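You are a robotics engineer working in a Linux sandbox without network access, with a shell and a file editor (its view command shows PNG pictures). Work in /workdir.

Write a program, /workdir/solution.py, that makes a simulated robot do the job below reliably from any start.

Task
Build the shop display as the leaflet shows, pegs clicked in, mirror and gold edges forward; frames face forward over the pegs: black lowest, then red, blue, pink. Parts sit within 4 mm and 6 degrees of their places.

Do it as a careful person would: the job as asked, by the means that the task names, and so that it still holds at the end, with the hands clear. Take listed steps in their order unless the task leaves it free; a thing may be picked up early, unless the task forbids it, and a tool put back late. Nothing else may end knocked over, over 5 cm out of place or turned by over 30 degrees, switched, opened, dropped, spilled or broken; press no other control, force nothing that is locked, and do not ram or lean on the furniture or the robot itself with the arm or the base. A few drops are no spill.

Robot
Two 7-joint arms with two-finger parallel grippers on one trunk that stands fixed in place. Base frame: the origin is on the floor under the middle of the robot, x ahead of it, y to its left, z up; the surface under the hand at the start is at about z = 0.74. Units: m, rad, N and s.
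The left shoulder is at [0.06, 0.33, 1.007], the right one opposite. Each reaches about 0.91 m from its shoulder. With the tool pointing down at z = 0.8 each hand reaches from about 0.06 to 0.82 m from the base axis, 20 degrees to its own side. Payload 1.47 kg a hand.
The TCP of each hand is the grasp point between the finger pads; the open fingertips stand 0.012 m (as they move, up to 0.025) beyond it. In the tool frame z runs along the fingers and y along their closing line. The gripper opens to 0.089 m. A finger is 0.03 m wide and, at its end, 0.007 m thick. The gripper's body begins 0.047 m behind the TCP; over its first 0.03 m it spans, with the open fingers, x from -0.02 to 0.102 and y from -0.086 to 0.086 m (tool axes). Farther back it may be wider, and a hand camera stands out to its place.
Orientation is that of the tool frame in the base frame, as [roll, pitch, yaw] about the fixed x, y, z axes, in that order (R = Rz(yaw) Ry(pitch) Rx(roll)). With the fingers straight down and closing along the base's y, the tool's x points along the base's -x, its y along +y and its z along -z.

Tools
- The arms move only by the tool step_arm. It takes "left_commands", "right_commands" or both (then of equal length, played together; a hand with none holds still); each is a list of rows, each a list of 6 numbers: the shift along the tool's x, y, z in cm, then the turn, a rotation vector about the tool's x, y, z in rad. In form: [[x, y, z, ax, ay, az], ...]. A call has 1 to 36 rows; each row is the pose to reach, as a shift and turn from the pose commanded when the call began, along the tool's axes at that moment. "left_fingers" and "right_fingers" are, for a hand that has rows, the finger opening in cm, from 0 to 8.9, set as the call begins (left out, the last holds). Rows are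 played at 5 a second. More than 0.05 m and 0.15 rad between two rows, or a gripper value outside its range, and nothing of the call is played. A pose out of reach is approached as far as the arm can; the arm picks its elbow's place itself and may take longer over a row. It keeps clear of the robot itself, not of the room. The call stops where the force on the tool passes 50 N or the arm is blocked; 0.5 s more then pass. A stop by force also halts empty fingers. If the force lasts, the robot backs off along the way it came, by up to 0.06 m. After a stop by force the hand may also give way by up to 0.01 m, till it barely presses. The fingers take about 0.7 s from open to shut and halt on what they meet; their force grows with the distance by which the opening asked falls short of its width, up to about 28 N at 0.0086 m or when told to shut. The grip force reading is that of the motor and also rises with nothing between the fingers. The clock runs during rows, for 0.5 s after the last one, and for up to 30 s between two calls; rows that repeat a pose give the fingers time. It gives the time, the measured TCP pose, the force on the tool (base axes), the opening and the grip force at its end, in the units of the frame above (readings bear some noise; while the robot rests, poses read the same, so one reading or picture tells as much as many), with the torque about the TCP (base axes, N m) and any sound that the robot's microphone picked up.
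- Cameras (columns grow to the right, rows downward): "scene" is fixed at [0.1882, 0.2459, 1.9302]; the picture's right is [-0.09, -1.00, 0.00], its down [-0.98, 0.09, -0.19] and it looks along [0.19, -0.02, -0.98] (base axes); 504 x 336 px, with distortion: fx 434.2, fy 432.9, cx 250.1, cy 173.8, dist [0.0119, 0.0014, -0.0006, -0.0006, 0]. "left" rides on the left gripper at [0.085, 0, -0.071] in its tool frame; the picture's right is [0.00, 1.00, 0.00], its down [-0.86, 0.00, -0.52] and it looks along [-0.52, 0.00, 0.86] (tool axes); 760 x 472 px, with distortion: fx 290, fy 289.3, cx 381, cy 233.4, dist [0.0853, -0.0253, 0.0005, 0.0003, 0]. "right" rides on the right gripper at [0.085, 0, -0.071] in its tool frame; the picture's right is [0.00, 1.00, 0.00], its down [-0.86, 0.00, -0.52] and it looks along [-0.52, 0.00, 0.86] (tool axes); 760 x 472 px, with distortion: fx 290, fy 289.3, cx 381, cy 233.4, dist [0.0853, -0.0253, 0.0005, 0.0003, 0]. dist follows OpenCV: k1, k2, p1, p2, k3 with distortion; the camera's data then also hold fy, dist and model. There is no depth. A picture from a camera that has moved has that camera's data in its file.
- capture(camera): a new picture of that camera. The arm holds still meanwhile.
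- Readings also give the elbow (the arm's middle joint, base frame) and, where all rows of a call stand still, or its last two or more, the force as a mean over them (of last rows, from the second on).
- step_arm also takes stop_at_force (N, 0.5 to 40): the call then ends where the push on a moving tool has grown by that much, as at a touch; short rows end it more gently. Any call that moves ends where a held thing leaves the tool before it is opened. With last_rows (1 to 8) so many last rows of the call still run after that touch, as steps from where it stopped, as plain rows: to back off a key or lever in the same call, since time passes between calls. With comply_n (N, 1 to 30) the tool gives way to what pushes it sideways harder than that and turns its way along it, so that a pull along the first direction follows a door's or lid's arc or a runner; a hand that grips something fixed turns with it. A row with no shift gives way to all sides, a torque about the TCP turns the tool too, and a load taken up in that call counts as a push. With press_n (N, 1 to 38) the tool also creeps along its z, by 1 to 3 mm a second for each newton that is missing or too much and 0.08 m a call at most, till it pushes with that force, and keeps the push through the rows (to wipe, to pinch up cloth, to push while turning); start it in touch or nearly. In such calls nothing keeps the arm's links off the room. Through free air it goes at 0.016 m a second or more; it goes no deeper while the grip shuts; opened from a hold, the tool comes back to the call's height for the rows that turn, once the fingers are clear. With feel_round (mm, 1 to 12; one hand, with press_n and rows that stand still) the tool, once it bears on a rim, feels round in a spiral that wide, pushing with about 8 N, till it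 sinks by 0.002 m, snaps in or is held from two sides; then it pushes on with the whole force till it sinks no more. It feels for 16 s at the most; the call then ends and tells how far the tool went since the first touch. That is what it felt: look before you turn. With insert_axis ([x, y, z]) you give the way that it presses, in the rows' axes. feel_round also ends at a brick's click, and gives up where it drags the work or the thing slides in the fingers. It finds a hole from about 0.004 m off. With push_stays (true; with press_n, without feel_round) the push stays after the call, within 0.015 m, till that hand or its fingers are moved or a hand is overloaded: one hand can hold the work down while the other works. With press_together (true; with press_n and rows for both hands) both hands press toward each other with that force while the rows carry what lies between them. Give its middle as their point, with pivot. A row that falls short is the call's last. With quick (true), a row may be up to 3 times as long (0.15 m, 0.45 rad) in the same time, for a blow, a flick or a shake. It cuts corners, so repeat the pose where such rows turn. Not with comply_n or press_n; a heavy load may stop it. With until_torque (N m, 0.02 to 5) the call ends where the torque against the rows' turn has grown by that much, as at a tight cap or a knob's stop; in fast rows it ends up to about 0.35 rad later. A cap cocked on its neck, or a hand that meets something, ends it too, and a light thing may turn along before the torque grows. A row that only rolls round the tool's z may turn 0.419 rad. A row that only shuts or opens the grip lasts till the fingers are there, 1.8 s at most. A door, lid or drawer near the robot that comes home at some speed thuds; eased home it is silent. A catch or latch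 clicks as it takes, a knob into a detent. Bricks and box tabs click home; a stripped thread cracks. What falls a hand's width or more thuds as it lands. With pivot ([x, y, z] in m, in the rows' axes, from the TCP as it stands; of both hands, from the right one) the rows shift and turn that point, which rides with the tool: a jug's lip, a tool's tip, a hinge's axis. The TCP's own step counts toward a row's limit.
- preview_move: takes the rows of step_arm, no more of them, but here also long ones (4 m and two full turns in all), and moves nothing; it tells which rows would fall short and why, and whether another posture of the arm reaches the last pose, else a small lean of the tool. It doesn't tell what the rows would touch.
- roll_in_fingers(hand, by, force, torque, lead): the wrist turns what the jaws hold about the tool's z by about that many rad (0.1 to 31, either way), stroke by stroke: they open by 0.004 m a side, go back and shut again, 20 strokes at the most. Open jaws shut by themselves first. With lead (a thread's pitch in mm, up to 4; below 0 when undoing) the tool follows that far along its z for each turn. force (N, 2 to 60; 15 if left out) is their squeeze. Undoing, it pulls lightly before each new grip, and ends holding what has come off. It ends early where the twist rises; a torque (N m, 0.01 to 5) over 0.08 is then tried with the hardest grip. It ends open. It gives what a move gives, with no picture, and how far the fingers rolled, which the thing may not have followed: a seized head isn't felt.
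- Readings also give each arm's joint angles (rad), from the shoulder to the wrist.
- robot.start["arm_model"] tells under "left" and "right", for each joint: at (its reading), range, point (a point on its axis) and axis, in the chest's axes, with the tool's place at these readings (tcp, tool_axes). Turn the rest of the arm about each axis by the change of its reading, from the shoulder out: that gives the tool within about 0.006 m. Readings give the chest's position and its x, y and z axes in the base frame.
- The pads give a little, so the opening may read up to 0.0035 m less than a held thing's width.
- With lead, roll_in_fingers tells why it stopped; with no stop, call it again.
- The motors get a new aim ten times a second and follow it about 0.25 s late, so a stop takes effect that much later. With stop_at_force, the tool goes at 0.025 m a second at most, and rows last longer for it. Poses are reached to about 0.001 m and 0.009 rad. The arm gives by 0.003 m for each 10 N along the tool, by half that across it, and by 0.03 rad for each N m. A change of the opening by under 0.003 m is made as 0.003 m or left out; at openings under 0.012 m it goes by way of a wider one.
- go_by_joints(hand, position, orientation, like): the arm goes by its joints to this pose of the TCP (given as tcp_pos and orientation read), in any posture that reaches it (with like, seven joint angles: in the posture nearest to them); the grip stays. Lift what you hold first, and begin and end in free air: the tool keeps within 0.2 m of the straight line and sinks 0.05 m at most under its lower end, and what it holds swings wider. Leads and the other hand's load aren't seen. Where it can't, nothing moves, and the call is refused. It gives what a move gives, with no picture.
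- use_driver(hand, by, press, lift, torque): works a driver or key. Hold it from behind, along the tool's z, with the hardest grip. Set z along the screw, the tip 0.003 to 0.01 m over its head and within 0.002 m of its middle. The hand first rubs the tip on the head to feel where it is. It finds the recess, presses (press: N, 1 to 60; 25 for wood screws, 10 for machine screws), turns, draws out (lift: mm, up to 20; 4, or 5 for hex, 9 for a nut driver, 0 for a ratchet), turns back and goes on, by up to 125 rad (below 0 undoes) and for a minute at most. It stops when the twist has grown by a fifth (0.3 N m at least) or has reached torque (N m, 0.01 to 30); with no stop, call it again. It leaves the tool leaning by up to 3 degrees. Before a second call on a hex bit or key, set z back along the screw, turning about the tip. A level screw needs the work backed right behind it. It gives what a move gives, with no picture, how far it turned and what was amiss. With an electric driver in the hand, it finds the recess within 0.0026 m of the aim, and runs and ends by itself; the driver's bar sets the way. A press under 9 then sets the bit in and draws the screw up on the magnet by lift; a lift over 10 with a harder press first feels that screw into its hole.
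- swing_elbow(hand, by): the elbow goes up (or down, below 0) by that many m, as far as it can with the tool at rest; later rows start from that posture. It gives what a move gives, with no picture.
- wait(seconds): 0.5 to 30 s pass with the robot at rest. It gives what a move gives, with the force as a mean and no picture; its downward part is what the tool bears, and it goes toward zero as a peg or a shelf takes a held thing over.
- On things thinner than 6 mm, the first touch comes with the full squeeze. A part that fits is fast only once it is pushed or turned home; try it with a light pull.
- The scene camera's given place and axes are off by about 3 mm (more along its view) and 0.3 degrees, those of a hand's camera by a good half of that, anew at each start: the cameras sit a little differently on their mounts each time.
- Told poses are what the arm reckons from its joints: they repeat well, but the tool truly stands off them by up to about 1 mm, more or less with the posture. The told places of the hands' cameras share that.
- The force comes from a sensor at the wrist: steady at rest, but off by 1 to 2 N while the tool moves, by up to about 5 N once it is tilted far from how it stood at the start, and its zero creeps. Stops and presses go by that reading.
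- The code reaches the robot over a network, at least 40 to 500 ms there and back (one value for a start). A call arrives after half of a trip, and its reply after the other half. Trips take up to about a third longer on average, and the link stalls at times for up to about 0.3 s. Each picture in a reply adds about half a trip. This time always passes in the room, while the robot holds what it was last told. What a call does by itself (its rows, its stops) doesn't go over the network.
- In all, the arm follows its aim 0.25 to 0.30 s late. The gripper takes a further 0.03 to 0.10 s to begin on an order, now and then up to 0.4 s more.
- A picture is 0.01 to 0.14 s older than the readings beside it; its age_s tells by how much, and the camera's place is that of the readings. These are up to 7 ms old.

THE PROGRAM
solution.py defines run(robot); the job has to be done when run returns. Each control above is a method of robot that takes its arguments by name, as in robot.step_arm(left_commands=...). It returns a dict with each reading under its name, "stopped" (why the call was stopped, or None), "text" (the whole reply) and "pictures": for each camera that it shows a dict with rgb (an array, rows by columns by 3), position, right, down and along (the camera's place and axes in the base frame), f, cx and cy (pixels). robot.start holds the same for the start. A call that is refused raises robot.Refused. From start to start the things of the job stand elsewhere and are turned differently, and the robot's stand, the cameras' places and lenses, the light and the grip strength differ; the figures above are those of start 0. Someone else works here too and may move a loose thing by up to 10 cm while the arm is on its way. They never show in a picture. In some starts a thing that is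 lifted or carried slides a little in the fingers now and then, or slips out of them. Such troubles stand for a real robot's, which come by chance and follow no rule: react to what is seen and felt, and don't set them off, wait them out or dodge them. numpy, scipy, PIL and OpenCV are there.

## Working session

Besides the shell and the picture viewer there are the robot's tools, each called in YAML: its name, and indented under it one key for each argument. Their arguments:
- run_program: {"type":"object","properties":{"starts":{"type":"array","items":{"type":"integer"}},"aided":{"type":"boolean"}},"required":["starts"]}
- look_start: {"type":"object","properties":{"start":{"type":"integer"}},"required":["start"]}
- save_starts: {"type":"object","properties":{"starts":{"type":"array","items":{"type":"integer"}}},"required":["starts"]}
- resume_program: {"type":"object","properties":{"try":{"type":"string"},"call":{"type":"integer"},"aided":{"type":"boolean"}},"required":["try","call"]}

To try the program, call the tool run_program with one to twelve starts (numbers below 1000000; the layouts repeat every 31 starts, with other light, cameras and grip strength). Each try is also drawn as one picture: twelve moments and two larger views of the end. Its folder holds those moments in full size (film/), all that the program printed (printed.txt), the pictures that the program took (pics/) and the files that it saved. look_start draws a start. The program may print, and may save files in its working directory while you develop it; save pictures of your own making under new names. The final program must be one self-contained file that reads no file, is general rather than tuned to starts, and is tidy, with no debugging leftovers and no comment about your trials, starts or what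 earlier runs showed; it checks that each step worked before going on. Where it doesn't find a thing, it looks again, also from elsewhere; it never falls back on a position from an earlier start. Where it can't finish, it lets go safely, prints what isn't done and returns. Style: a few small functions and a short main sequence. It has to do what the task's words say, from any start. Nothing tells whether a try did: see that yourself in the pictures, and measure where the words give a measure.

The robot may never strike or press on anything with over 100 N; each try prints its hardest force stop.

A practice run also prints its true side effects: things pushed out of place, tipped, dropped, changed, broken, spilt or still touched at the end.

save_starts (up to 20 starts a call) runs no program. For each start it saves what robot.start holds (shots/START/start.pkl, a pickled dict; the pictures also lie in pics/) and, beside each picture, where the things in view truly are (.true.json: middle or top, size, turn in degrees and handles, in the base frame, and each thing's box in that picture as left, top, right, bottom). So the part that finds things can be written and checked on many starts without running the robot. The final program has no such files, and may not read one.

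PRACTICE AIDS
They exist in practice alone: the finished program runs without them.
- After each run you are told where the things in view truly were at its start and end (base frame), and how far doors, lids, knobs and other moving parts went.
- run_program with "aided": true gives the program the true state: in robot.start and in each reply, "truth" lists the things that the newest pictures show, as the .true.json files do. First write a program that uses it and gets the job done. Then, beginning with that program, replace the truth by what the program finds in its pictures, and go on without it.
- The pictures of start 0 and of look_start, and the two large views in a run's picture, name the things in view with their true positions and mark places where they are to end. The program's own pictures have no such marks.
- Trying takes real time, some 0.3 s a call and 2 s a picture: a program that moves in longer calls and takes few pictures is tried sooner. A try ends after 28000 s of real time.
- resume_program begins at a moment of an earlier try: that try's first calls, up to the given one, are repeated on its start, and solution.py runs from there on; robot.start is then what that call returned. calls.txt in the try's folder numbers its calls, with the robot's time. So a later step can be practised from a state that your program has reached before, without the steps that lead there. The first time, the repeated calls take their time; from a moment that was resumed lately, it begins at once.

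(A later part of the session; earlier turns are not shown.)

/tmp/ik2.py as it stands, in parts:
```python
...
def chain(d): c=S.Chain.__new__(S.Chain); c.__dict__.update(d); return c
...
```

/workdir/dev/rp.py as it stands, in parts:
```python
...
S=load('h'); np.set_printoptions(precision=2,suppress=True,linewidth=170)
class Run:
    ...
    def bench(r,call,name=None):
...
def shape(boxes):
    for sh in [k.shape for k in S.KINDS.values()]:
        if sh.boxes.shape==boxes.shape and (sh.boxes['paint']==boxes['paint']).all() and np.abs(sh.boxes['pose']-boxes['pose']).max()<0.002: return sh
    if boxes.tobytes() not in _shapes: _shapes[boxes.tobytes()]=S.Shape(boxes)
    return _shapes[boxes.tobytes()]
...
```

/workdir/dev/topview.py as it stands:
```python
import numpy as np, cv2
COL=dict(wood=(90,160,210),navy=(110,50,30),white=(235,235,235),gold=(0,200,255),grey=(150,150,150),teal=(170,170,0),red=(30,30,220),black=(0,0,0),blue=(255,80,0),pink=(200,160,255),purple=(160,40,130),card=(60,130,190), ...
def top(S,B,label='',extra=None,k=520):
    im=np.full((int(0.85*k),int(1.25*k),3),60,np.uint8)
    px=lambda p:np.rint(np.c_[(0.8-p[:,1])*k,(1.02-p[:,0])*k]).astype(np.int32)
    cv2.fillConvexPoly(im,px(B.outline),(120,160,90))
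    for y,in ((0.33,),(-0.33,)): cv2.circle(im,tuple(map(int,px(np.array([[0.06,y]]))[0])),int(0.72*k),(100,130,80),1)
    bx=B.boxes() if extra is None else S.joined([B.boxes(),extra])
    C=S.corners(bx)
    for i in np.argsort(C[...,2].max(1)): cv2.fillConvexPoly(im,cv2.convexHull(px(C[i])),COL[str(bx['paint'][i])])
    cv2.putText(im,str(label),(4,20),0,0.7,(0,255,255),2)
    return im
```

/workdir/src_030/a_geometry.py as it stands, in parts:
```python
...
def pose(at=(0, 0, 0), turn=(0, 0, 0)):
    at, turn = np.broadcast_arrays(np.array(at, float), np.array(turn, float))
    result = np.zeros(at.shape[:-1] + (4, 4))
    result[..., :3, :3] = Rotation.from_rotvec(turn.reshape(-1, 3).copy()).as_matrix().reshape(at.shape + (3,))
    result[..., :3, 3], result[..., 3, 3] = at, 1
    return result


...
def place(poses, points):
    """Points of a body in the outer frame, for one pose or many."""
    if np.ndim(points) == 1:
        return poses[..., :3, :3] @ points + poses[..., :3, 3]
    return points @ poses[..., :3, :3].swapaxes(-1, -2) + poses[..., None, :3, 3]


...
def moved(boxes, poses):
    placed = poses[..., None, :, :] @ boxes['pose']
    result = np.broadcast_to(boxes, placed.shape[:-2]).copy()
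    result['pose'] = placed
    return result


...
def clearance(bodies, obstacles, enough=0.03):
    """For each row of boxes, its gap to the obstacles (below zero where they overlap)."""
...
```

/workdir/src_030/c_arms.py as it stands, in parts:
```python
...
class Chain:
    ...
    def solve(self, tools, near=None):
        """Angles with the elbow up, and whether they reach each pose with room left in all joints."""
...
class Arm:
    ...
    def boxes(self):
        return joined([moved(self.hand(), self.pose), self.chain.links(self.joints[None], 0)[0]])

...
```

```bash
cd /workdir && cat src/b_vision.py; grep -nE "bring|TROUBLE|GAVE" runs/030_start64/log.txt | sed -n 1,200p | cut -c1-200 | tail -50
```

```text
# ---------------------------------------------------------------- seeing

ANY = (-9, -9, 369, 369)
PAINTS = {  # Ranges of hue (degrees), saturation and brightness: from, wholly from, wholly to, to.
    'table': [((125, 140, 158, 167), (0.15, 0.27, 0.6, 0.7), (0.15, 0.25, 2, 2))],
    'teal': [((161, 170, 190, 198), (0.2, 0.33, 2, 2), (0.06, 0.14, 2, 2)),
             ((152, 160, 190, 198), (0.56, 0.68, 2, 2), (0.06, 0.14, 2, 2))],
    'navy': [((180, 200, 242, 255), (0.1, 0.2, 2, 2), (0.02, 0.08, 0.68, 0.8))],
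    'blue': [((175, 212, 245, 258), (0.28, 0.45, 2, 2), (0.12, 0.22, 2, 2))],
    'red': [((-16, -8, 12, 26), (0.25, 0.52, 2, 2), (0.15, 0.28, 2, 2))],
    'pink': [((-40, -25, 8, 25), (0.06, 0.17, 0.42, 0.55), (0.36, 0.52, 2, 2))],
    'gold': [((36, 42, 65, 95), (0.28, 0.45, 2, 2), (0.14, 0.26, 2, 2)),
             ((28, 34, 65, 95), (0.58, 0.7, 2, 2), (0.14, 0.26, 2, 2)),
             ((28, 36, 105, 122), (0.5, 0.62, 2, 2), (0.05, 0.1, 0.33, 0.45))],
    'wood': [((18, 25, 41, 48), (0.2, 0.3, 0.8, 2), (0.12, 0.3, 2, 2))],
    'card': [((18, 25, 56, 66), (0.25, 0.36, 2, 2), (0.12, 0.24, 2, 2))],
    'purple': [((250, 265, 300, 315), (0.25, 0.4, 2, 2), (0.06, 0.14, 2, 2))],
    'white': [(ANY, (-1, -1, 0.17, 0.27), (0.5, 0.72, 2, 2))],
    'grey': [(ANY, (-1, -1, 0.16, 0.28), (-1, -1, 0.7, 0.85))],
    'black': [(ANY, (-1, -1, 0.36, 0.52), (-1, -1, 0.17, 0.42))],
    'shade': [(ANY, (-1, -1, 2, 2), (-1, -1, 0.35, 0.7))],
    'glass': [(ANY, (-1, -1, 2, 2), (-1, -1, 0.5, 0.7))]}


class View:
    """A picture freed of its distortion, with the pose of its camera and the robot's boxes at that time."""

    def __init__(self, picture, camera, robot_boxes, gain):
        self.camera, self.robot_boxes, self.gain, self.known = camera, robot_boxes, gain, {}
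        self.focal, self.middle = np.array([picture['f'], picture['fy']]), np.array([picture['cx'], picture['cy']]) - 0.5
        self.lens = np.r_[np.c_[np.diag(self.focal), self.middle], [Z]]
        whole = np.dstack([picture['rgb'], np.full(picture['rgb'].shape[:2], 255)]).astype(np.uint8)
        flat = cv2.undistort(whole, self.lens, np.array(picture['dist'], float))
        self.rgb, self.valid = cv2.GaussianBlur(flat[..., :3], (0, 0), 0.5), (flat[..., 3] == 255).astype(np.uint8)
        self.hsv = cv2.cvtColor(self.rgb, cv2.COLOR_RGB2HSV_FULL)

    def project(self, points):
        local = (points - self.camera[:3, 3]) @ self.camera[:3, :3]
        return local[..., :2] / np.maximum(local[..., 2:], 0.005) * self.focal + self.middle, local[..., 2]

    def rays(self, pixels):
        return np.c_[(pixels - self.middle) / self.focal, np.ones(len(pixels))] @ self.camera[:3, :3].T

    def likeness(self, paint):
        """How much each pixel looks like this paint, from 0 to 255."""
        if paint not in self.known:
            level, ramp, layers = np.arange(256) / 256, (0, 255, 255, 0), []
            for hue, saturation, brightness in PAINTS[paint]:
                table = np.dstack([np.interp((level * 360 - hue[0]) % 360 + hue[0] + 1e-6, hue, ramp),
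                                   np.interp(level, saturation, ramp), np.interp(level * self.gain, brightness, ramp)])
                h, s, v = cv2.split(cv2.LUT(self.hsv, table.astype(np.uint8)))
                layers.append(np.minimum(np.minimum(h, s), v))
            self.known[paint] = np.max(layers, 0) * self.valid
        return self.known[paint]

    def cover(self, boxes, shown=True):
        """The pixels of these boxes, or of those that are to be shown as far as higher ones leave them in sight."""
        mask, points = np.zeros_like(self.valid), corners(boxes)
        (pixels, depths), shown = self.project(points), np.broadcast_to(shown, len(boxes))
        for k in np.argsort(points[..., 2].max(1)):
            if depths[k].max() > 0.005:
                cv2.fillConvexPoly(mask, cv2.convexHull(np.rint(pixels[k]).astype(np.int32)), int(shown[k]))
        return grown(mask, 2)

    def shadows(self, others):
        """The pixels that may be dark without showing a thin black thing: wide dark patches and the walls of other things."""
        rows, columns = np.mgrid[2:self.valid.shape[0]:4, 2:self.valid.shape[1]:4]
        boxes = others[(others['paint'] != 'white') & (others['half'].max(1) > 0.04)]
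        far, _, normals = cast(self.camera[:3, 3], self.rays(np.c_[columns.ravel(), rows.ravel()]), joined([TOP, boxes]))
        walls = cv2.resize(np.uint8(255 * (np.isfinite(far) & (normals[:, 2] < 0.5))).reshape(rows.shape), self.valid.shape[::-1])
        return np.maximum(grown(walls, 2), grown(255 - grown(255 - self.likeness('black'), 9), 9))

    def evidence(self, paints, others):
        """Likeness to each paint, without the pixels that the robot and other things account for."""
        told = np.maximum(self.cover(self.robot_boxes) * 255, self.shadows(others) if 'black' in paints else 0)
        for paint in set(others['paint']):
            shown = others['paint'] == paint
            told = np.maximum(told, (self.cover(others, shown) if paint == 'wood' else self.cover(others[shown])) * self.likeness(paint))
        return np.array([cv2.subtract(self.likeness(paint), grown(told, 1)) for paint in paints])


def grown(image, pixels):
    return cv2.dilate(image, np.ones((2 * pixels + 1,) * 2, np.uint8))


def sample(image, pixels):
    return cv2.remap(image, pixels.astype('f4'), None, cv2.INTER_LINEAR) if len(pixels) else np.zeros(pixels.shape[:2])


@dataclass
class Play:
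    """How far a thing may be off: within a plane (shift, turn) and out of it (lift, tilt)."""
    shift: float
    turn: float
    lift: float = 1 * MM
    tilt: float = 0.004
    normal: np.ndarray = field(default_factory=Z.copy)

    def spread(self):
        along, zero = np.outer(self.normal, self.normal), np.zeros((3, 3))
        across = np.eye(3) - along
        return np.block([[self.shift * across + self.lift * along, zero], [zero, self.turn * along + self.tilt * across]])


def nudged(poses, pivot, steps):
    centre = place(poses, pivot)
    return pose(centre + steps[..., :3], steps[..., 3:]) @ pose(-centre) @ poses


class Search:
    """Finds poses that put a shape's paints inside its edges, and not outside them."""

    def __init__(self, shape, views, others):
        edges = shape.edges[shape.edges['paint'] != 'glass'][:200]
        paints, self.paint = np.unique(edges['paint'], return_inverse=True)
        self.shape, self.views, self.main = shape, views, np.bincount(self.paint).argmax()
        self.points = np.stack([edges['at'] + edges['in'], edges['at'] + edges['out'] * max(2.5 * MM, shape.size / 40)], 1)
        self.sharp = [view.evidence(paints, others) for view in views]
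        self.soft = [np.array([cv2.blur(layer, (5, 5)) for layer in layers]) for layers in self.sharp]

    def score(self, poses, images, count):
        points = self.points[:count].reshape(-1, 3)
        points, total = np.c_[points, np.ones(len(points))].T.astype('f4'), 0
        weights = np.tile(np.float32([1, -0.7]), points.shape[1] // 2)
        for view, layers in zip(self.views, images):
            rows = (view.lens @ inverse(view.camera)[:3] @ poses).astype('f4').swapaxes(0, 1)
            u, v, depth = rows @ points
            depth = np.maximum(depth, 0.005)
            v = np.clip(v / depth, 0, layers.shape[1] - 1) + np.repeat(self.paint[:count], 2).astype('f4') * layers.shape[1]
            total = total + cv2.remap(np.concatenate(layers), u / depth, v, cv2.INTER_NEAREST) @ weights
        return total

    def on_paint(self, view, layers, heights):
        """Points at these heights that a view shows in the shape's main paint."""
        pixels, eye = np.argwhere(layers[self.main] > 100)[:, ::-1], view.camera[:3, 3]
        rays = view.rays(RANDOM.choice(pixels if len(pixels) else [(0, 0)], len(heights)))
        return eye + rays * ((heights - eye[2]) / np.minimum(rays[:, 2], -0.01))[:, None]

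    def own_points(self, poses):
        return place(poses, RANDOM.choice(self.points[self.paint == self.main, :1], len(poses)))[:, 0]

    def guesses(self, resting, inside):
        """Poses like the resting ones, turned any way, with a point of the shape on a pixel of its paint."""
        count, found = 24000 // len(self.views), [resting[:1]]
        for view, layers in zip(self.views, self.sharp):
            poses = pose(turn=np.outer(RANDOM.uniform(0, 2 * math.pi, count), Z)) @ RANDOM.choice(resting, count)
            own = self.own_points(poses)
            poses[:, :3, 3] += self.on_paint(view, layers, own[:, 2]) - own
            found.append(poses[inside(place(poses, self.shape.centre))])
        return np.concatenate(found)

    def tumbles(self, inside):
        """Poses turned anyhow and at any height, with a point of the shape where several views show its paint."""
        heights = TABLE + 0.25 * RANDOM.random(80000 // len(self.views)) ** 2
        points = np.concatenate([self.on_paint(view, layers, heights) for view, layers in zip(self.views, self.sharp)])
        votes = sum(sample(layers[self.main], view.project(points.reshape(-1, 100, 3))[0]).ravel() / 255
                    for view, layers in zip(self.views, self.soft))
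        points = points[np.argsort(RANDOM.random(len(points)) * 0.6 - votes)[:8000]]
        points = np.r_[points[:1], points[inside(points)]]
        poses = pose(turn=Rotation.from_quat(RANDOM.normal(size=(30000, 4))).as_rotvec())
        poses[:, :3, 3] = RANDOM.choice(points, len(poses)) - self.own_points(poses)
        lowest = place(poses, self.points[:40, 0])[..., 2].min(1)
        return np.r_[poses[:1], poses[(lowest > TABLE - 5 * MM) & inside(place(poses, self.shape.centre))]]

    def distinct(self, poses, scores, count):
        """The best poses, leaving out those that are nearly the same as a better one."""
        marks, left, picked = place(poses, self.points[:12, 0]), np.argsort(-scores), []
        while len(left) and len(picked) < count:
            picked.append(left[0])
            left = left[length(marks[left] - marks[left[0]]).max(1) > max(5 * MM, self.shape.size / 25)]
        return poses[picked]

    def climb(self, poses, play, keep):
        """The best poses reached from these by ever smaller random steps, best first."""
        poses = poses[np.argsort(-self.score(poses, self.soft, 24))[:2500]]
        poses = self.distinct(poses, self.score(poses, self.soft, 80), keep)
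        for stage in range(10):
            steps = RANDOM.normal(size=(len(poses), 24 + 4 * stage, 6)) @ play.spread() * 0.72 ** stage
            steps *= RANDOM.random(steps.shape[:2])[..., None] * (np.arange(steps.shape[1]) > 0)[:, None]
            tries = nudged(poses[:, None], self.shape.centre, steps)
            scores = self.score(tries.reshape(-1, 4, 4), self.soft if stage < 6 else self.sharp, 80 + 13 * stage)
            scores = scores.reshape(len(poses), -1)
            poses = self.distinct(tries[np.arange(len(poses)), scores.argmax(1)], scores.max(1), max(3, len(poses) * 0.72))
        return poses


class Outline:
    """The edges of a shape that show in a view, and what lies on their two sides."""

    def __init__(self, view, shape, where, others):
        edges = shape.edges[:800]
        pixels, depth = view.project(place(where, edges['at']))
        along, out = (view.project(place(where, edges['at'] + 1e-4 * edges[way]))[0] - pixels for way in ('along', 'out'))
        normals = unit(along[:, ::-1] * (1, -1))
        normals *= np.where((normals * out).sum(1) < 0, -1, 1)[:, None]
        keep = (depth > 0.03) & (length(along) * depth > 0.006)
        keep &= sample(view.valid, pixels[:, None] + normals[:, None] * [[-4], [4]]).min(1) > 0
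        others = joined([others, view.robot_boxes])
        spots = view.project(corners(others))[0]
        near = (spots.max(1) > pixels.min(0) - 2).all(1) & (spots.min(1) < pixels.max(0) + 2).all(1)
        boxes, eye = joined([moved(shape.boxes, where), others[near]]), view.camera[:3, 3]
        keep[keep] = cast(eye, view.rays(pixels[keep]), boxes)[0] > depth[keep] - 0.8 * MM
        pixels, normals, depth = pixels[keep], normals[keep], depth[keep]
        paint, own, upness, hidden = [], [], [], False
        for side in (-1.2, 1.2):
            far, which, normal = cast(eye, view.rays(pixels + side * normals), boxes)
            paint.append(np.where(np.isinf(far), 'table', boxes['paint'][which]))
            own.append(np.isfinite(far) & (which < len(shape.boxes)))
            upness.append(np.where(np.isinf(far), 1, normal[:, 2]))
            hidden = hidden | (~own[-1] & (far < depth - 2 * MM))
        same, step = paint[0] == paint[1], upness[0] - upness[1]
        shows = own[0] & ~hidden & (~same | (np.abs(step) > 0.6))
        self.view, self.at, self.normals = view, edges['at'][keep][shows], normals[shows]
        self.inner, self.outer = paint[0][shows], np.where(own[1], paint[1], '')[shows]
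        self.crease = (same * np.sign(step))[shows, None]

    def measure(self, where, reach):
        """For each edge point: the pixel where the edge is seen, and how clearly."""
        view, offsets = self.view, np.arange(-2 * reach - 3, 2 * reach + 4) / 2
        pixels = view.project(place(where, self.at))[0]
        lines = pixels[:, None] + self.normals[:, None] * offsets[:, None]
        colours = sample(view.rgb, lines).astype(float)
        slope = length(colours[:, 4:-2] - colours[:, 2:-4])
        darkens = np.sign(colours[:, :-6].sum(2) - colours[:, 6:].sum(2))
        fits = np.zeros_like(slope)
        for paint in set(self.inner) | set(self.outer) - {''}:
            like = sample(view.likeness(paint), lines) / 255
            before, after = like[:, :-6], like[:, 6:]
            inner = np.where(self.crease, (darkens == self.crease) * np.minimum(before, after) * 0.6, before - after)
            fits = np.maximum(fits, (self.inner == paint)[:, None] * inner)
            fits = np.maximum(fits, (self.outer == paint)[:, None] * (self.crease == 0) * (after - before))
        offsets = offsets[3:-3]
        best = (np.sqrt(slope) * fits * np.exp(-(offsets / reach) ** 2)).argmax(1)
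        centre, each = offsets[best], np.arange(len(best))
        for _ in range(3):
            weights = slope ** 2 * np.exp(-(offsets - centre[:, None]) ** 2 / 1.5) + 1e-9
            centre = weights @ offsets / weights.sum(1)
        clear = np.minimum(1, 2.5 * fits[each, best]) * np.clip(slope[each, best] / 6 - 0.5, 0, 1)
        return pixels + self.normals * centre[:, None], clear

    def errors(self, where, seen, pivot):
        """How far the seen edges are from the shape's, and how that changes with a small step of the shape."""
        view, points = self.view, place(where, self.at)
        pixels, depth = view.project(points)
        by_shift = np.c_[self.normals * view.focal, -(self.normals * (pixels - view.middle)).sum(1)] / depth[:, None]
        by_shift = by_shift @ view.camera[:3, :3].T
        return ((seen - pixels) * self.normals).sum(1), np.c_[by_shift, np.cross(points - place(where, pivot), by_shift)]


@dataclass
class Fit:
    pose: np.ndarray
    matched: float = 0.0
    expected: int = 0

    @property
    def share(self):
        return self.matched / (self.expected + 4)

    @property
    def worth(self):
        return self.share * self.matched


def fit(shape, views, others, start, play, guess=None, pivot=None):
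    """Lays the shape's edges on those in the views, keeping within the play about the guess.

    Blur moves all edges in or out a little. That swell is found along with the pose, lest it be taken for distance.
    """
    where, guess, swell = start, start if guess is None else guess, 0
    pivot, stiffness = shape.centre if pivot is None else pivot, block_diag(inverse(play.spread() @ play.spread()), 1 / 0.4 ** 2)
    for stage, reach in enumerate((7, 4, 3, 3)):
        if stage % 2 == 0:
            outlines = [o for o in (Outline(view, shape, where, others) for view in views) if len(o.at) > 3]
        if not outlines:
            return Fit(start)
        seen, clear = zip(*(o.measure(where, reach) for o in outlines))
        clear = np.concatenate(clear)
        for scale in np.geomspace(reach * 0.7, reach * 0.3, 4):
            errors, slopes = map(np.concatenate, zip(*(o.errors(where, s, pivot) for o, s in zip(outlines, seen))))
            errors, slopes = errors - swell, np.c_[slopes, np.ones(len(slopes))]
            weights = clear / (1 + (errors / scale) ** 2) ** 2
            weights *= 1.5 * min(1, 60 / (weights.sum() + 1e-9))
            off = np.r_[place(where, pivot) - place(guess, pivot), turn_of(where @ inverse(guess)), swell]
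            step = np.linalg.solve(slopes.T * weights @ slopes + stiffness, slopes.T @ (weights * errors) - stiffness @ off)
            where, swell = nudged(where, pivot, step[:6]), np.clip(swell + step[6], -1, 1)
    return Fit(where, (clear * np.exp(-(errors / 1.5) ** 2)).sum(), len(clear))


def calibrated(mount, views, opening):
    """The camera's true pose on its hand, from where the open fingers show in views taken in the tool frame."""
    shape, play = Shape(fingers(opening)), Play(1.8 * MM, 0.002, 1.8 * MM, 0.002)
    found = Fit(np.eye(4))
    for _ in range(2):
        found = fit(shape, views, gripper(opening)[4:10], found.pose, play, np.eye(4), mount[:3, 3])
    return inverse(found.pose) @ mount if found.share > 0.5 else mount


def best_fit(shape, views, others, starts, play):
    return max((fit(shape, views, others, start, play) for start in starts), key=lambda found: found.worth)


def turned_round(shape, where):
    """The pose that is most easily taken for this one."""
    return where @ turn_about(shape.centre, math.pi * (X if shape is PEG else Z))


def refit(shape, views, others, starts, play, roam):
    """The fit at the first of these poses, unless one within the roaming play of any of them is clearly better."""
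    near = fit(shape, views, others, starts[0], play)
    steps = RANDOM.normal(size=(300, len(starts), 6)) @ roam.spread()
    poses = Search(shape, views, others).climb(nudged(np.array(starts), shape.centre, steps).reshape(-1, 4, 4), roam, 12)
    far = best_fit(shape, views, others, poses[:2], play)
    return far if far.worth > 1.15 * near.worth + 20 * shape.size else near


def find(shape, views, others, resting, play, inside):
    """Looks for a shape wherever its centre is inside, in poses like the resting ones or, with none given, in any."""
    search = Search(shape, views, others)
    poses = search.tumbles(inside) if resting is None else search.guesses(resting, inside)
    poses = search.climb(poses, replace(play, shift=shape.size / 4, turn=0.6), 48)
    return best_fit(shape, views, others, [*poses[:3], turned_round(shape, poses[0])], play)


def bench_outline(views):
    """The corners of the green top, from where the views show it."""
    xs, ys = np.meshgrid(np.arange(0.1, 1.2, 0.005), np.arange(-0.7, 1.1, 0.005))
    cells = np.dstack([xs, ys, np.full_like(xs, TABLE)])
    green = np.any([sample(view.likeness('table') * (view.hsv[..., 1] > 80), view.project(cells)[0]) > 128 for view in views], 0)
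    pieces = cv2.connectedComponents(cv2.erode(green.astype(np.uint8), np.ones((3, 3), np.uint8)))[1]
    largest = np.bincount(pieces[pieces > 0]).argmax()
    return cv2.convexHull(cells[pieces == largest][:, :2].astype('f4'))[:, 0]


def within(outline, points):
    """How far the points lie inside a convex outline."""
    inward = unit((np.roll(outline, -1, 0) - outline)[:, ::-1] * (-1, 1))
    return (points[..., :2] @ inward.T - (outline * inward).sum(1)).min(-1)
97:    39 #19  bring seat side panel (78 9 8)
184:    91 #36  bring seat side panel (-78 9 8)
273:   122 #54  bring seat shelf (0 -77 42)
357:   153 #70  bring seat shelf (0 -27 70)
445:   181 #89  bring seat shelf (0 23 98)
533:   209 #108 bring seat shelf (0 73 126)
559:   226 #118    TROUBLE the shelf slipped out of the fingers
601:   247 #126 bring seat shelf (0 73 126)
686:   276 #145 bring seat peg (0 -88 42)
701:   293 #149   TROUBLE the peg is not where it was
703:   293 #149 bring seat peg (0 -88 42)
799:   369 #186 bring seat peg (0 -38 70)
899:   456 #223 bring seat peg (0 12 98)
913:   470 #227   TROUBLE the peg is not where it was
915:   470 #227 bring seat peg (0 12 98)
951:   497 #239 bring seat peg (0 12 98)
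1049:   580 #277 bring seat peg (0 62 126)
1150:   677 #315 bring seat mirror (0 109 124)
1241:   718 #337 bring seat header (0 109 224)
1263:   734 #346  TROUBLE the header slipped out of the fingers
1304:   758 #354 bring seat header (0 109 224)
1427:   841 #389 bring seat name plate (0 -116 10)
1454:   864 #399    TROUBLE the name plate slipped out of the fingers
1496:   896 #407 bring seat name plate (0 -116 10)
1521:   925 #418  TROUBLE the name plate slipped out of the fingers
1563:   956 #426 bring seat name plate (0 -116 10)
1567:   956 #426   TROUBLE the hands can not get at the name plate
1569:   956 #426 bring seat name plate (0 -116 10)
1573:   956 #426   TROUBLE the hands can not get at the name plate
1575:   956 #426 bring seat name plate (0 -116 10)
1579:   956 #426   TROUBLE the hands can not get at the name plate
1581:   956 #426 GAVE UP name plate
1582:   956 #426 bring seat black frame (0 -86 47)
1670:  1001 #446     TROUBLE the right hand found no way
1672:  1001 #446     TROUBLE the right hand found no way
1690:  1022 #449 bring seat red frame (0 -36 75)
1705:  1037 #453   TROUBLE the red frame is not where it was
1745:  1071 #461 bring seat red frame (0 -36 75)
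1774:  1094 #471    TROUBLE the red frame slipped out of the fingers
1815:  1128 #479 bring seat red frame (0 -36 75)
1830:  1137 #482   TROUBLE there is no room round the red frame
1832:  1137 #482 bring seat red frame (0 -36 75)
1891:  1181 #500 bring seat red frame (0 -36 75)
2014:  1256 #534 bring seat blue frame (0 14 103)
2107:  1300 #555 bring seat pink frame (0 64 131)
```

```bash
cd /workdir && sed -n 1427,1582p runs/030_start64/log.txt | cut -c1-220; ls runs/030_start64 | head -20; cat dev/rp.py
```

```text
   841 #389 bring seat name plate (0 -116 10)
   841 #389  best_plan name plate@(495 25 763)
   841 #389   = plan 4.9 right grasp at(0 0 30) z(0.00 0.00 -1.00) x(1.00 0.00 0.00) w4 cpu 0.1
   841 #389  take_hold name plate@(495 25 763) right grasp at(0 0 30) z(0.00 0.00 -1.00) x(1.00 0.00 0.00) w4
   841 #389   park left
   841 #389    move left (300 620 1120) yaw 166.1 tilt 180.0
   846 #390     step l n=18  -> (300.0 620.0 1120.7) F(0.1 0.1 0.2) w18.9  q(0.51 -0.72 -0.89 1.89 -0.55 1.73 2.56)
   846 #390   move right (495 25 847) yaw 0.1 tilt 180.0 0.016
   852 #391    step r n=26 fingers=1.6 -> (490.1 25.9 845.6) F(-0.2 0.2 -1.1) w16.0  q(1.09 0.47 -0.45 1.83 0.25 0.90 0.52)
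   852 #392   picture right
   852 #392   track name plate@(495 25 763)
   852 #392    refit share 0.85 of 37 moved (-0.3 -0.7 -0.1) (-0.0 -0.0 0.0) cpu 0.1
   852 #392    =  (495 24 746) yaw 0.1 tilt 0.0 | est-true (-0.1 -0.0 -0.1) yaw 0.0 tilt 0
   856 #393   step r n=12 stop_at_force=6 -> (494.4 23.6 796.0) F(-0.1 0.0 -0.9) w16.0 
   856 #394   picture right
   856 #394   track name plate@(495 24 763)
   856 #394    refit share 0.70 of 39 moved (0.2 -0.1 -0.1) (-0.0 -0.0 -0.0) cpu 0.1
   856 #394    =  (495 24 746) yaw 0.1 tilt 0.1 | est-true (0.1 -0.1 -0.1) yaw 0.0 tilt 0
   856 #394   close_on right name plate@(495 24 763)
   857 #395    step r n=2 fingers=0.0 -> (494.5 23.6 796.4) F(-0.3 0.0 -0.6) w3.8 
   859 #396  step r n=6  -> (494.8 24.1 836.6) F(-0.2 0.0 -1.4) w3.8 
   859 #396  insert right seat name plate (0 -116 10) (0 0 0) yaw 180.0 tilt 0.0
   859 #396   park left
   859 #396   move right (347 249 836) yaw 90.2 tilt 180.0
   861 #397    step r n=20  -> (448.2 132.0 981.8) F(-0.4 -0.3 -1.0) M(0.03 -0.06 -0.01) w0.0 stopped in row 9 (right hand): the held thing left the tool; the commanded pose is now the measured one q(1.11 0.48 -0.31 1.38
   863 #398    wait r n=0 seconds=1 -> (448.1 132.1 981.7) F(-0.3 -0.1 -1.1) w0.0 
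   864 #399    step r n=2 fingers=3.0 -> (448.1 132.1 981.7) F(-0.3 0.0 -1.2) w30.1 
   864 #399    TROUBLE the name plate slipped out of the fingers
   864 #399 empty_hands 
   864 #399 seek name plate@(449 132 757)
   864 #399  look_at 0.312
   864 #399   park left
   864 #399   move right (485 79 977) yaw -42.8 tilt 172.9
   871 #400    step r n=19  -> (484.1 79.3 976.8) F(-0.6 0.0 -1.2) w30.1  q(1.13 0.40 -0.50 1.55 0.33 1.21 1.30)
   871 #401   picture right
   871 #401  look_at 0.312
   871 #401   park left
   871 #401   move right (353 167 992) yaw 83.7 tilt 155.4
   878 #402    step r n=24  -> (353.3 167.3 992.0) F(0.5 0.3 -1.9) w30.1  q(1.37 0.19 -0.23 1.84 -0.41 0.93 -0.08)
   878 #403   picture right
   878 #403  search_round name plate@(449 132 757) 0.16
   878 #403   fit share 0.25 of 66 moved (2.3 -0.9 -0.1) (0.0 -0.0 -1.3) cpu 0.0
   878 #403   find share 0.51 of 87 cpu 0.5
   878 #403   refit share 0.71 of 88 moved (14.8 -20.1 -4.0) (44.9 25.6 -14.7) cpu 0.1
   878 #403   refit share 0.80 of 62 moved (11.6 -13.8 -4.0) (-37.3 -29.3 -17.9) cpu 0.1
   878 #403   find share 0.85 of 98 cpu 0.4
   878 #403   find share 0.84 of 95 cpu 0.4
   878 #403   find share 0.85 of 100 cpu 0.4
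   878 #403   find share 0.85 of 99 cpu 0.6
   878 #403   find share 0.84 of 101 cpu 0.5
   878 #403   find share 0.85 of 101 cpu 0.6
   878 #403   find share 0.85 of 96 cpu 0.5
   878 #403   find share 0.85 of 99 cpu 0.5
   878 #403   =  0.85 (469 100 759) yaw -154.2 tilt 87.2 | est-true (0.3 0.5 -0.1) yaw 26.0 tilt 88
   878 #403  look_at 0.203
   878 #403   park left
   878 #403   move right (442 89 874) yaw 25.0 tilt 166.8
   888 #404    step r n=13  -> (442.2 88.8 874.2) F(-0.3 0.0 -1.7) w30.1  q(1.15 0.30 -0.34 2.02 0.24 0.62 0.20)
   888 #405   picture right
   888 #405  look_at 0.203
   888 #405   park left
   888 #405   move right (444 76 871) yaw -92.9 tilt 156.8
   896 #406    step r n=25  -> (444.1 77.0 871.0) F(-0.4 -0.4 -2.0) w30.1  q(1.33 0.28 -0.55 2.15 0.70 0.47 1.88)
   896 #407   picture right
   896 #407  measure name plate@(449 132 757) (469 100 759) yaw -154.2 tilt 87.2
   896 #407   refit share 0.88 of 91 moved (-0.1 -0.1 -0.0) (0.5 0.2 -0.1) cpu 0.2
   896 #407   refit share 0.79 of 112 moved (0.4 0.3 -0.0) (0.1 -0.1 0.3) cpu 0.1
   896 #407   refit share 0.78 of 112 moved (0.4 0.4 0.1) (0.1 -0.1 0.3) cpu 0.1
   896 #407   =  0.78 (469 101 759) yaw -154.0 tilt 90.0 | est-true (0.6 0.8 -0.9) yaw 26.0 tilt 88
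   896 #407 bring seat name plate (0 -116 10)
   896 #407  best_plan name plate@(462 116 759)
   896 #407   = plan 15.3 left grasp at(30 0 17) z(-0.42 -0.91 0.00) x(0.91 -0.42 0.00) w34 > right grasp at(-30 0 30) z(-0.37 0.00 -0.93) x(-0.93 0.00 0.37) w4 cpu 1.1
   896 #407  take_hold name plate@(462 116 759) left grasp at(30 0 17) z(-0.42 -0.91 0.00) x(0.91 -0.42 0.00) w34
   896 #407   park right
   896 #407    move right (300 -620 1120) yaw -136.4 tilt 180.0
   904 #408     step r n=24  -> (299.1 -619.6 1119.6) F(0.0 0.1 -1.1) w30.1  q(0.40 -0.65 -0.86 1.91 -0.48 1.68 1.97)
   904 #408   move left (437 104 836) yaw -154.0 tilt 154.9 0.046
   909 #409    step l n=24  -> (494.0 369.6 1039.1) F(-0.3 0.2 0.4) w18.9  q(1.44 -0.73 -1.02 2.13 -0.96 1.51 0.72)
   915 #410    step l n=24  -> (435.6 104.2 835.2) F(-0.3 0.1 0.3) w18.9  q(2.36 -0.82 -1.55 2.40 -1.43 1.24 -1.04)
   916 #411    step l n=2 fingers=4.6 -> (435.6 104.3 835.3) F(-0.3 0.1 0.4) w46.1 
   916 #412   picture left
   916 #412   track name plate@(462 116 759)
   916 #412    refit share 0.75 of 49 moved (-0.6 -0.2 -0.0) (0.1 -0.1 -0.0) cpu 0.1
   916 #412    =  (468 100 759) yaw -154.0 tilt 89.9 | est-true (0.0 0.6 -0.9) yaw 26.0 tilt 88
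   919 #413   step l n=11 stop_at_force=6 -> (436.2 103.1 785.5) F(-0.3 0.1 0.4) w46.1 
   919 #414   picture left
   919 #414   track name plate@(461 116 759)
   919 #414    refit share 0.68 of 49 moved (-0.6 -0.2 -0.1) (0.1 -0.1 -0.0) cpu 0.0
   919 #414    =  (468 100 759) yaw -154.0 tilt 89.9 | est-true (-0.5 0.4 -1.0) yaw 26.0 tilt 88
   919 #414   close_on left name plate@(460 115 759)
   920 #415    step l n=2 fingers=0.0 -> (436.3 103.1 785.6) F(-0.3 0.0 0.5) w33.9 
   922 #416  step l n=6  -> (435.8 103.8 825.3) F(-0.5 0.1 0.2) M(-0.01 -0.06 -0.01) w0.0 stopped in row 6 (left hand): the held thing left the tool; the commanded pose is now the measured one
   924 #417  wait r n=0 seconds=1 -> (299.0 -619.6 1119.6) F(-0.3 0.1 -1.4) w30.1 
   925 #418  step l n=2 fingers=3.0 -> (435.8 103.9 825.3) F(-0.5 0.1 0.3) w30.1 
   925 #418  TROUBLE the name plate slipped out of the fingers
   925 #418 empty_hands 
   925 #418 seek name plate@(460 116 742)
   925 #418  look_at 0.312
   925 #418   park right
   925 #418   straighten left
   925 #418   move left (431 148 981) yaw -54.8 tilt 159.9
   931 #419    step l n=20  -> (431.9 148.2 980.9) F(-0.3 -0.2 0.3) w30.1  q(1.68 -0.99 -1.06 2.44 -0.90 1.07 0.14)
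   931 #420   picture left
   931 #420  look_at 0.312
   931 #420   park right
   931 #420   straighten left
   931 #420   move left (321 34 915) yaw -87.0 tilt 137.8
   936 #421    step l n=13  -> (321.2 34.6 914.8) F(-0.4 -0.1 0.4) w30.1  q(1.95 -0.24 -0.72 2.50 -1.03 1.13 0.26)
   936 #422   picture left
   936 #422  search_round name plate@(460 116 742) 0.16
   936 #422   fit share 0.56 of 34 moved (-4.9 -0.9 -0.0) (-0.0 0.0 -2.3) cpu 0.0
   936 #422   find share 0.56 of 34 cpu 0.4
   936 #422   refit share 0.88 of 98 moved (-5.6 -1.7 13.6) (-22.8 0.5 0.8) cpu 0.1
   936 #422   refit share 0.88 of 98 moved (-5.6 -1.7 13.6) (-22.8 0.5 0.8) cpu 0.1
   936 #422   find share 0.80 of 118 cpu 0.3
   936 #422   find share 0.80 of 119 cpu 0.4
   936 #422   find share 0.88 of 99 cpu 0.4
   936 #422   find share 0.80 of 119 cpu 0.4
   936 #422   find share 0.88 of 97 cpu 0.4
   936 #422   find share 0.79 of 117 cpu 0.4
   936 #422   find share 0.88 of 99 cpu 0.4
   936 #422   find share 0.79 of 119 cpu 0.4
   936 #422   =  0.88 (447 128 750) yaw -155.2 tilt 70.0 | est-true (-0.4 0.1 -0.2) yaw 24.0 tilt 110
   936 #422  look_at 0.203
   936 #422   park right
   936 #422   move left (495 95 875) yaw 100.4 tilt 160.4
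   948 #423    step l n=32  -> (495.4 94.7 874.9) F(-0.3 0.4 0.3) w30.1  q(1.23 0.67 -0.96 1.66 0.50 1.46 1.91)
   948 #424   picture left
   948 #424  look_at 0.203
   948 #424   park right
   948 #424   move left (388 79 850) yaw -39.4 tilt 142.9
   956 #425    step l n=24  -> (388.3 78.5 849.9) F(-0.2 -0.3 0.3) w30.1  q(1.81 0.04 -0.89 2.47 -0.91 0.83 0.99)
   956 #426   picture left
   956 #426  measure name plate@(460 116 742) (447 128 750) yaw -155.2 tilt 70.0
   956 #426   refit share 0.89 of 97 moved (0.7 0.9 -0.7) (-0.1 -0.3 -0.3) cpu 0.2
   956 #426   =  0.89 (463 101 762) yaw 24.5 tilt 110.2 | est-true (0.2 1.0 0.4) yaw 24.0 tilt 110
   956 #426 bring seat name plate (0 -116 10)
   956 #426  best_plan name plate@(455 115 756)
   956 #426   = plan inf  cpu 0.0
   956 #426  unblock name plate@(455 115 756)
   956 #426   TROUBLE the hands can not get at the name plate
   956 #426 empty_hands 
   956 #426 bring seat name plate (0 -116 10)
   956 #426  best_plan name plate@(455 115 756)
   956 #426   = plan inf  cpu 0.0
   956 #426  unblock name plate@(455 115 756)
   956 #426   TROUBLE the hands can not get at the name plate
   956 #426 empty_hands 
   956 #426 bring seat name plate (0 -116 10)
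   956 #426  best_plan name plate@(455 115 756)
   956 #426   = plan inf  cpu 0.0
   956 #426  unblock name plate@(455 115 756)
   956 #426   TROUBLE the hands can not get at the name plate
   956 #426 empty_hands 
   956 #426 GAVE UP name plate
   956 #426 bring seat black frame (0 -86 47)
calls.txt
events.pkl
film
film.png
log.txt
pics
printed.txt
solution.py
# replay helpers for traced runs
import sys; sys.path.insert(0,'/workdir'); sys.path.insert(0,'/workdir/dev')
from dv import *; from geo import loadpic; from mont import mont; import pickle,re,time
S=load('h'); np.set_printoptions(precision=2,suppress=True,linewidth=170)
class Run:
    def __init__(r,name):
        r.dir='/workdir/runs/'+(name if 'start' in name else name.replace('_','_start')); r.ev=[]; f=open(r.dir+'/events.pkl','rb')
        while True:
            try: r.ev.append(pickle.load(f))
            except Exception: break
        mine=[f'{int(m[1]):03d}_{m[2]}' for m in (re.match(r'\s*\d+ #(\d+)\s+picture (\w+)',l) for l in open(r.dir+'/log.txt')) if m]
        files=sorted((p[:-4] for p in glob.glob(r.dir+'/pics/*.png') if not p.split('/')[-1].startswith('000')),key=lambda p:int(p.split('/')[-1].split('_')[0]))
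        r.files=dict(zip(mine,files)); r.cache={}
    def view(r,v):
        key=(v[0],v[1].tobytes())
        if key not in r.cache: r.cache[key]=S.View(loadpic(r.files[v[0]]),*v[1:])
        return r.cache[key]
    def at(r,call,kind=None): return [e for e in r.ev if e['call']==call and e['kind']!='state' and kind in (None,e['kind'])]
    def args(r,e): return shape(e['boxes']),[r.view(v) for v in e['views']],e['others'],*[S.Play(**a) if isinstance(a,dict) else a for a in e['args']]
    def pic(r,call): return [f for k,f in r.files.items() if int(k.split('_')[0])==call][0]+'.png'
    def bench(r,call,name=None):
        e=[e for e in r.ev if e['kind']=='state' and e['call']<=call and name in (None,e['name'])][-1]; s=int(r.dir.split('start')[1])%31
        class R: start=pickle.load(open(f'/workdir/shots/{s}/start.pkl','rb'))
        B=S.Bench(R); B.outline=e['outline']; kinds={**S.KINDS,**{k.name:k for g in S.STOCK for k,_ in g}}
        for n,p,l,f,k in e['things']:
            B.things.append(S.Thing(kinds[n],p,l,f))
            if k is not None: B.seats[k].thing=B.things[-1]
        for a,(aim,q,w,m,g) in zip(B.arms,e['arms']): a.aim=a.pose=aim; a.joints=q; a.width=w; a.mount=m; a.gain=g
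        return B
_shapes={}
def shape(boxes):
    for sh in [k.shape for k in S.KINDS.values()]:
        if sh.boxes.shape==boxes.shape and (sh.boxes['paint']==boxes['paint']).all() and np.abs(sh.boxes['pose']-boxes['pose']).max()<0.002: return sh
    if boxes.tobytes() not in _shapes: _shapes[boxes.tobytes()]=S.Shape(boxes)
    return _shapes[boxes.tobytes()]
def ov(v,items,others=None,sc=2,crop=True,pad=40):
    im=overlay(S,v,items,others,sc)[::-1,::-1]
    if crop:
        px,d=v.project(np.concatenate([S.place(T,sh.corners) for sh,T in items])); px=px[d>0.02]
        if len(px):
            a=np.clip(px.min(0)-pad,0,[700,420]).astype(int)*sc; b=np.maximum(np.clip(px.max(0)+pad,0,[760,472]).astype(int)*sc,a+50); im=im[a[1]:b[1],a[0]:b[0]]
    return im.copy()
def show(r,calls,kinds=('refit','fit','find'),W=620,cols=3,out='view/a.png',pad=30):
    ims,labels=[],[]
    for c in calls:
        c,idx=(c if isinstance(c,tuple) else (c,None))
        for k,e in enumerate(r.at(c)):
            if e['kind'] in kinds and (idx is None or k==idx):
                sh,vs,others,*_=r.args(e)
                for v in vs[:3]:
                    im=ov(v,[(sh,e['result']['pose'])],others,3,True,pad); s=min(W/im.shape[1],W*0.65/im.shape[0])
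                    ims.append(cv2.resize(im,None,fx=s,fy=s,interpolation=cv2.INTER_AREA if s<1 else cv2.INTER_CUBIC)); labels.append(f"{c}.{k} {e['result']['matched']/(e['result']['expected']+4):.2f}")
    mont(ims,min(cols,len(ims)),out,labels=labels)
if __name__=='__main__':
    show(Run(sys.argv[1]),[tuple(map(int,a.split('.'))) if '.' in a else int(a) for a in sys.argv[2:]])
```

```bash
cd /workdir && OMP_NUM_THREADS=1 python dev/rp.py 030_64 426 && ls dev
```

```text
both.sh
build.sh
dry.py
ev.py
exp17.py
exp27.py
ins.py
kin.py
lg.py
lib0.py
lib1.py
off.py
pegs.py
pegs2.py
rp.py
sr.py
sr2.py
sv.py
sv2.py
t1.py
t2.py
t3.py
t4.py
t5.py
t57.py
t57b.py
t57c.py
t6.py
t7.py
t77.py
t78.py
t78b.py
t8.py
tm.py
topview.py
trace.py
why.py
widths.py
wrap.txt
```

View /workdir/view/a.png

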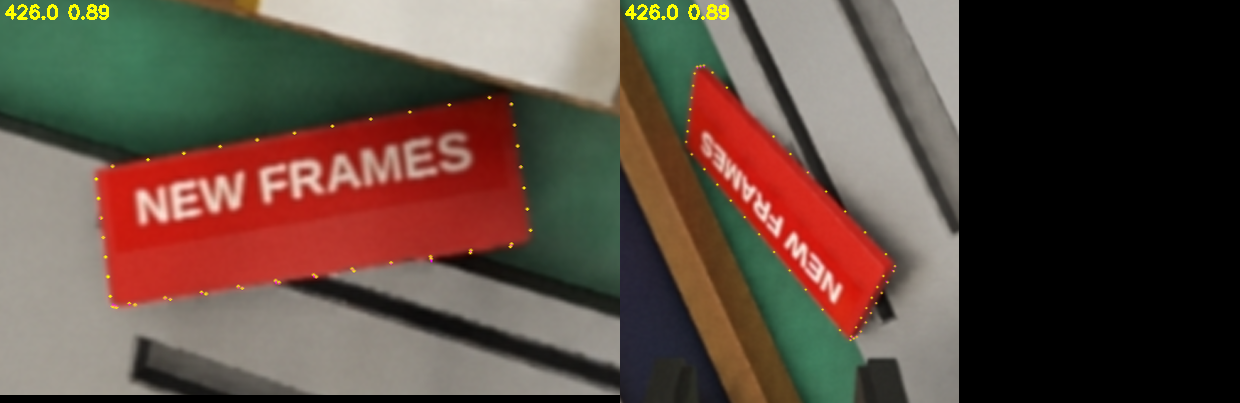

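```bash
cd /workdir && cat dev/why.py; cat > dev/t64.py <<'E'
from rp import *
r=Run('030_64'); B=r.bench(426,'bring'); t=[t for t in B.things if t.kind.name=='name plate'][0]
print(t.pose); print(S.place(t.pose,t.kind.shape.corners)*1000)
g=t.kind.grasps; print(len(g))
for o in B.things: 
    if o is not t:
        c=S.clearance(t.boxes()[None],o.boxes())[0]
        if c<0.029: print(o.kind.name,c*1000)
hands=S.moved(g['taking'],t.pose)
low=(hands['pose'][...,2,3]-(np.abs(hands['pose'][...,2,:3])*hands['half']).sum(-1)).min(1)
tools=t.pose@g['entry']
for k in range(len(g)):
    if low[k]>S.TABLE-0.004:
        cs={o.kind.name:round(S.clearance(hands[[k]],o.boxes())[0]*1000,1) for o in B.things if o is not t}
        print(k,(g['at'][k]*1000).round(),g['width'][k],tools[k,:3,2].round(2),round((low[k]-S.TABLE)*1000,1),{a:b for a,b in cs.items() if b<3},[a.chain.solve(tools[[k]])[1][0] for a in B.arms])
E
OMP_NUM_THREADS=1 python dev/t64.py
```

```text
from rp import *
from topview import top
def why(B,t,grasps=None):
    g=t.kind.grasps if grasps is None else grasps; obst=B.boxes(t)
    tools=t.pose@g['entry']; hands=S.moved(g['taking'],t.pose)
    lowest=(hands['pose'][...,2,3]-(np.abs(hands['pose'][...,2,:3])*hands['half']).sum(-1)).min(1)
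    ok1=lowest>S.TABLE+0.0005; gap=S.clearance(hands,obst,0.006); ok2=ok1&(gap>0.0005)
    r=[a.chain.solve(tools)[1] for a in B.arms]
    c=S.hold_costs(B.arms,t.pose[None],g,True,obst)[:,0]
    print(t.kind.name,'c',t.centre()*1000,'axes x',t.pose[:3,0],'y',t.pose[:3,1],'z',t.pose[:3,2])
    print('  n',len(g),'above table',ok1.sum(),'clear',ok2.sum(),'reach',[(x&ok2).sum() for x in r],'final',np.isfinite(c).sum(1),'min',c.min(1))
    return c
CASES=[('025_1',176,'mirror'),('025_6',144,'mirror'),('025_9',120,'mirror'),('025_17',92,'mirror'),('025_22',118,'mirror'),('025_25',178,'header'),('025_6',164,'name plate')]
def case(n,c,k):
    B=Run(n).bench(c,'bring'); return B,[t for t in B.things if t.kind.name==k][0]
if __name__=='__main__':
    ims=[]
    for n,c,k in CASES:
        B,t=case(n,c,k); print(n,end=' '); why(B,t); ims.append(top(S,B,n+k))
    mont(ims,3,'view/a.png')
[[ 0.9  -0.   -0.44  0.46]
 [ 0.41 -0.39  0.83  0.1 ]
 [-0.17 -0.92 -0.35  0.76]
 [ 0.    0.    0.    1.  ]]
[[417.96  81.25 772.7 ]
 [402.89 109.37 760.95]
 [417.96  79.7  769.01]
 [402.88 107.82 757.26]
 [507.6  122.09 755.44]
 [492.53 150.21 743.69]
 [507.59 120.54 751.75]
 [492.52 148.66 740.  ]]
154
plinth 2.0979815162718296
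mirror rack -0.5877592484466732
side panel 19.597969949245453
82 [ 0.  0. 17.] 0.034 [-0.   -0.39 -0.92] 3.6 {'plinth': np.float64(-5.5), 'mirror rack': np.float64(1.9), 'shelf': np.float64(-7.4)} [np.False_, np.True_]
83 [ 0.  0. 17.] 0.034 [-0.   -0.39 -0.92] 3.6 {'plinth': np.float64(-5.5), 'mirror rack': np.float64(1.9), 'shelf': np.float64(-12.2)} [np.True_, np.True_]
84 [ 0.  0. 17.] 0.034 [ 0.38 -0.18 -0.91] 6.4 {'plinth': np.float64(-4.7)} [np.True_, np.True_]
85 [ 0.  0. 17.] 0.034 [ 0.38 -0.18 -0.91] 6.4 {'plinth': np.float64(-4.7), 'shelf': np.float64(-17.8)} [np.True_, np.True_]
86 [ 0.  0. 17.] 0.034 [-0.38 -0.52 -0.76] 6.0 {'plinth': np.float64(-2.7), 'mirror': np.float64(-13.8), 'shelf': np.float64(-50.1)} [np.False_, np.False_]
87 [ 0.  0. 17.] 0.034 [-0.38 -0.52 -0.76] 6.0 {'plinth': np.float64(-2.7), 'mirror': np.float64(-0.0), 'shelf': np.float64(-33.1)} [np.True_, np.False_]
88 [ 0.  0. 17.] 0.034 [ 0.63  0.02 -0.77] 6.1 {'plinth': np.float64(-1.6)} [np.True_, np.True_]
89 [ 0.  0. 17.] 0.034 [ 0.63  0.02 -0.77] 6.1 {'plinth': np.float64(-1.6)} [np.False_, np.True_]
90 [ 0.  0. 17.] 0.034 [-0.63 -0.56 -0.53] 5.9 {'plinth': np.float64(-5.6), 'mirror': np.float64(-25.7), 'shelf': np.float64(-37.4)} [np.False_, np.False_]
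102 [30.  0. 17.] 0.034 [-0.   -0.39 -0.92] -1.5 {'plinth': np.float64(-14.0), 'mirror rack': np.float64(0.6), 'shelf': np.float64(-37.4)} [np.False_, np.True_]
103 [30.  0. 17.] 0.034 [-0.   -0.39 -0.92] -1.5 {'plinth': np.float64(-14.0), 'mirror rack': np.float64(0.6), 'mirror': np.float64(-3.2), 'shelf': np.float64(-20.4)} [np.True_, np.True_]
104 [30.  0. 17.] 0.034 [ 0.38 -0.18 -0.91] 1.2 {'plinth': np.float64(-14.8), 'mirror rack': np.float64(0.7), 'shelf': np.float64(2.5)} [np.True_, np.True_]
105 [30.  0. 17.] 0.034 [ 0.38 -0.18 -0.91] 1.2 {'plinth': np.float64(-14.8), 'mirror rack': np.float64(0.7), 'shelf': np.float64(-33.2)} [np.True_, np.True_]
106 [30.  0. 17.] 0.034 [-0.38 -0.52 -0.76] 0.8 {'plinth': np.float64(-11.4), 'mirror rack': np.float64(0.7), 'mirror': np.float64(-40.8), 'shelf': np.float64(-67.8)} [np.False_, np.False_]
107 [30.  0. 17.] 0.034 [-0.38 -0.52 -0.76] 0.8 {'plinth': np.float64(-11.4), 'mirror rack': np.float64(0.7), 'mirror': np.float64(-27.0), 'shelf': np.float64(-57.1)} [np.True_, np.False_]
108 [30.  0. 17.] 0.034 [ 0.63  0.02 -0.77] 0.9 {'plinth': np.float64(-13.7), 'mirror rack': np.float64(-0.0)} [np.True_, np.True_]
109 [30.  0. 17.] 0.034 [ 0.63  0.02 -0.77] 0.9 {'plinth': np.float64(-13.7), 'mirror rack': np.float64(0.7)} [np.True_, np.True_]
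110 [30.  0. 17.] 0.034 [-0.63 -0.56 -0.53] 0.7 {'plinth': np.float64(-13.9), 'mirror rack': np.float64(0.7), 'mirror': np.float64(-26.9), 'shelf': np.float64(-27.1)} [np.False_, np.False_]
122 [-30.   0.  17.] 0.034 [-0.   -0.39 -0.92] 8.8 {'mirror rack': np.float64(0.9)} [np.False_, np.True_]
123 [-30.   0.  17.] 0.034 [-0.   -0.39 -0.92] 8.8 {'mirror rack': np.float64(0.9), 'shelf': np.float64(-12.2)} [np.True_, np.True_]
124 [-30.   0.  17.] 0.034 [ 0.38 -0.18 -0.91] 11.5 {} [np.True_, np.True_]
125 [-30.   0.  17.] 0.034 [ 0.38 -0.18 -0.91] 11.5 {} [np.True_, np.True_]
126 [-30.   0.  17.] 0.034 [-0.38 -0.52 -0.76] 11.2 {'shelf': np.float64(-22.9)} [np.False_, np.False_]
127 [-30.   0.  17.] 0.034 [-0.38 -0.52 -0.76] 11.2 {'shelf': np.float64(-5.9)} [np.True_, np.False_]
128 [-30.   0.  17.] 0.034 [ 0.63  0.02 -0.77] 11.3 {} [np.True_, np.True_]
129 [-30.   0.  17.] 0.034 [ 0.63  0.02 -0.77] 11.3 {} [np.False_, np.True_]
130 [-30.   0.  17.] 0.034 [-0.63 -0.56 -0.53] 11.1 {'mirror': np.float64(-8.2), 'shelf': np.float64(-42.0)} [np.False_, np.False_]
```

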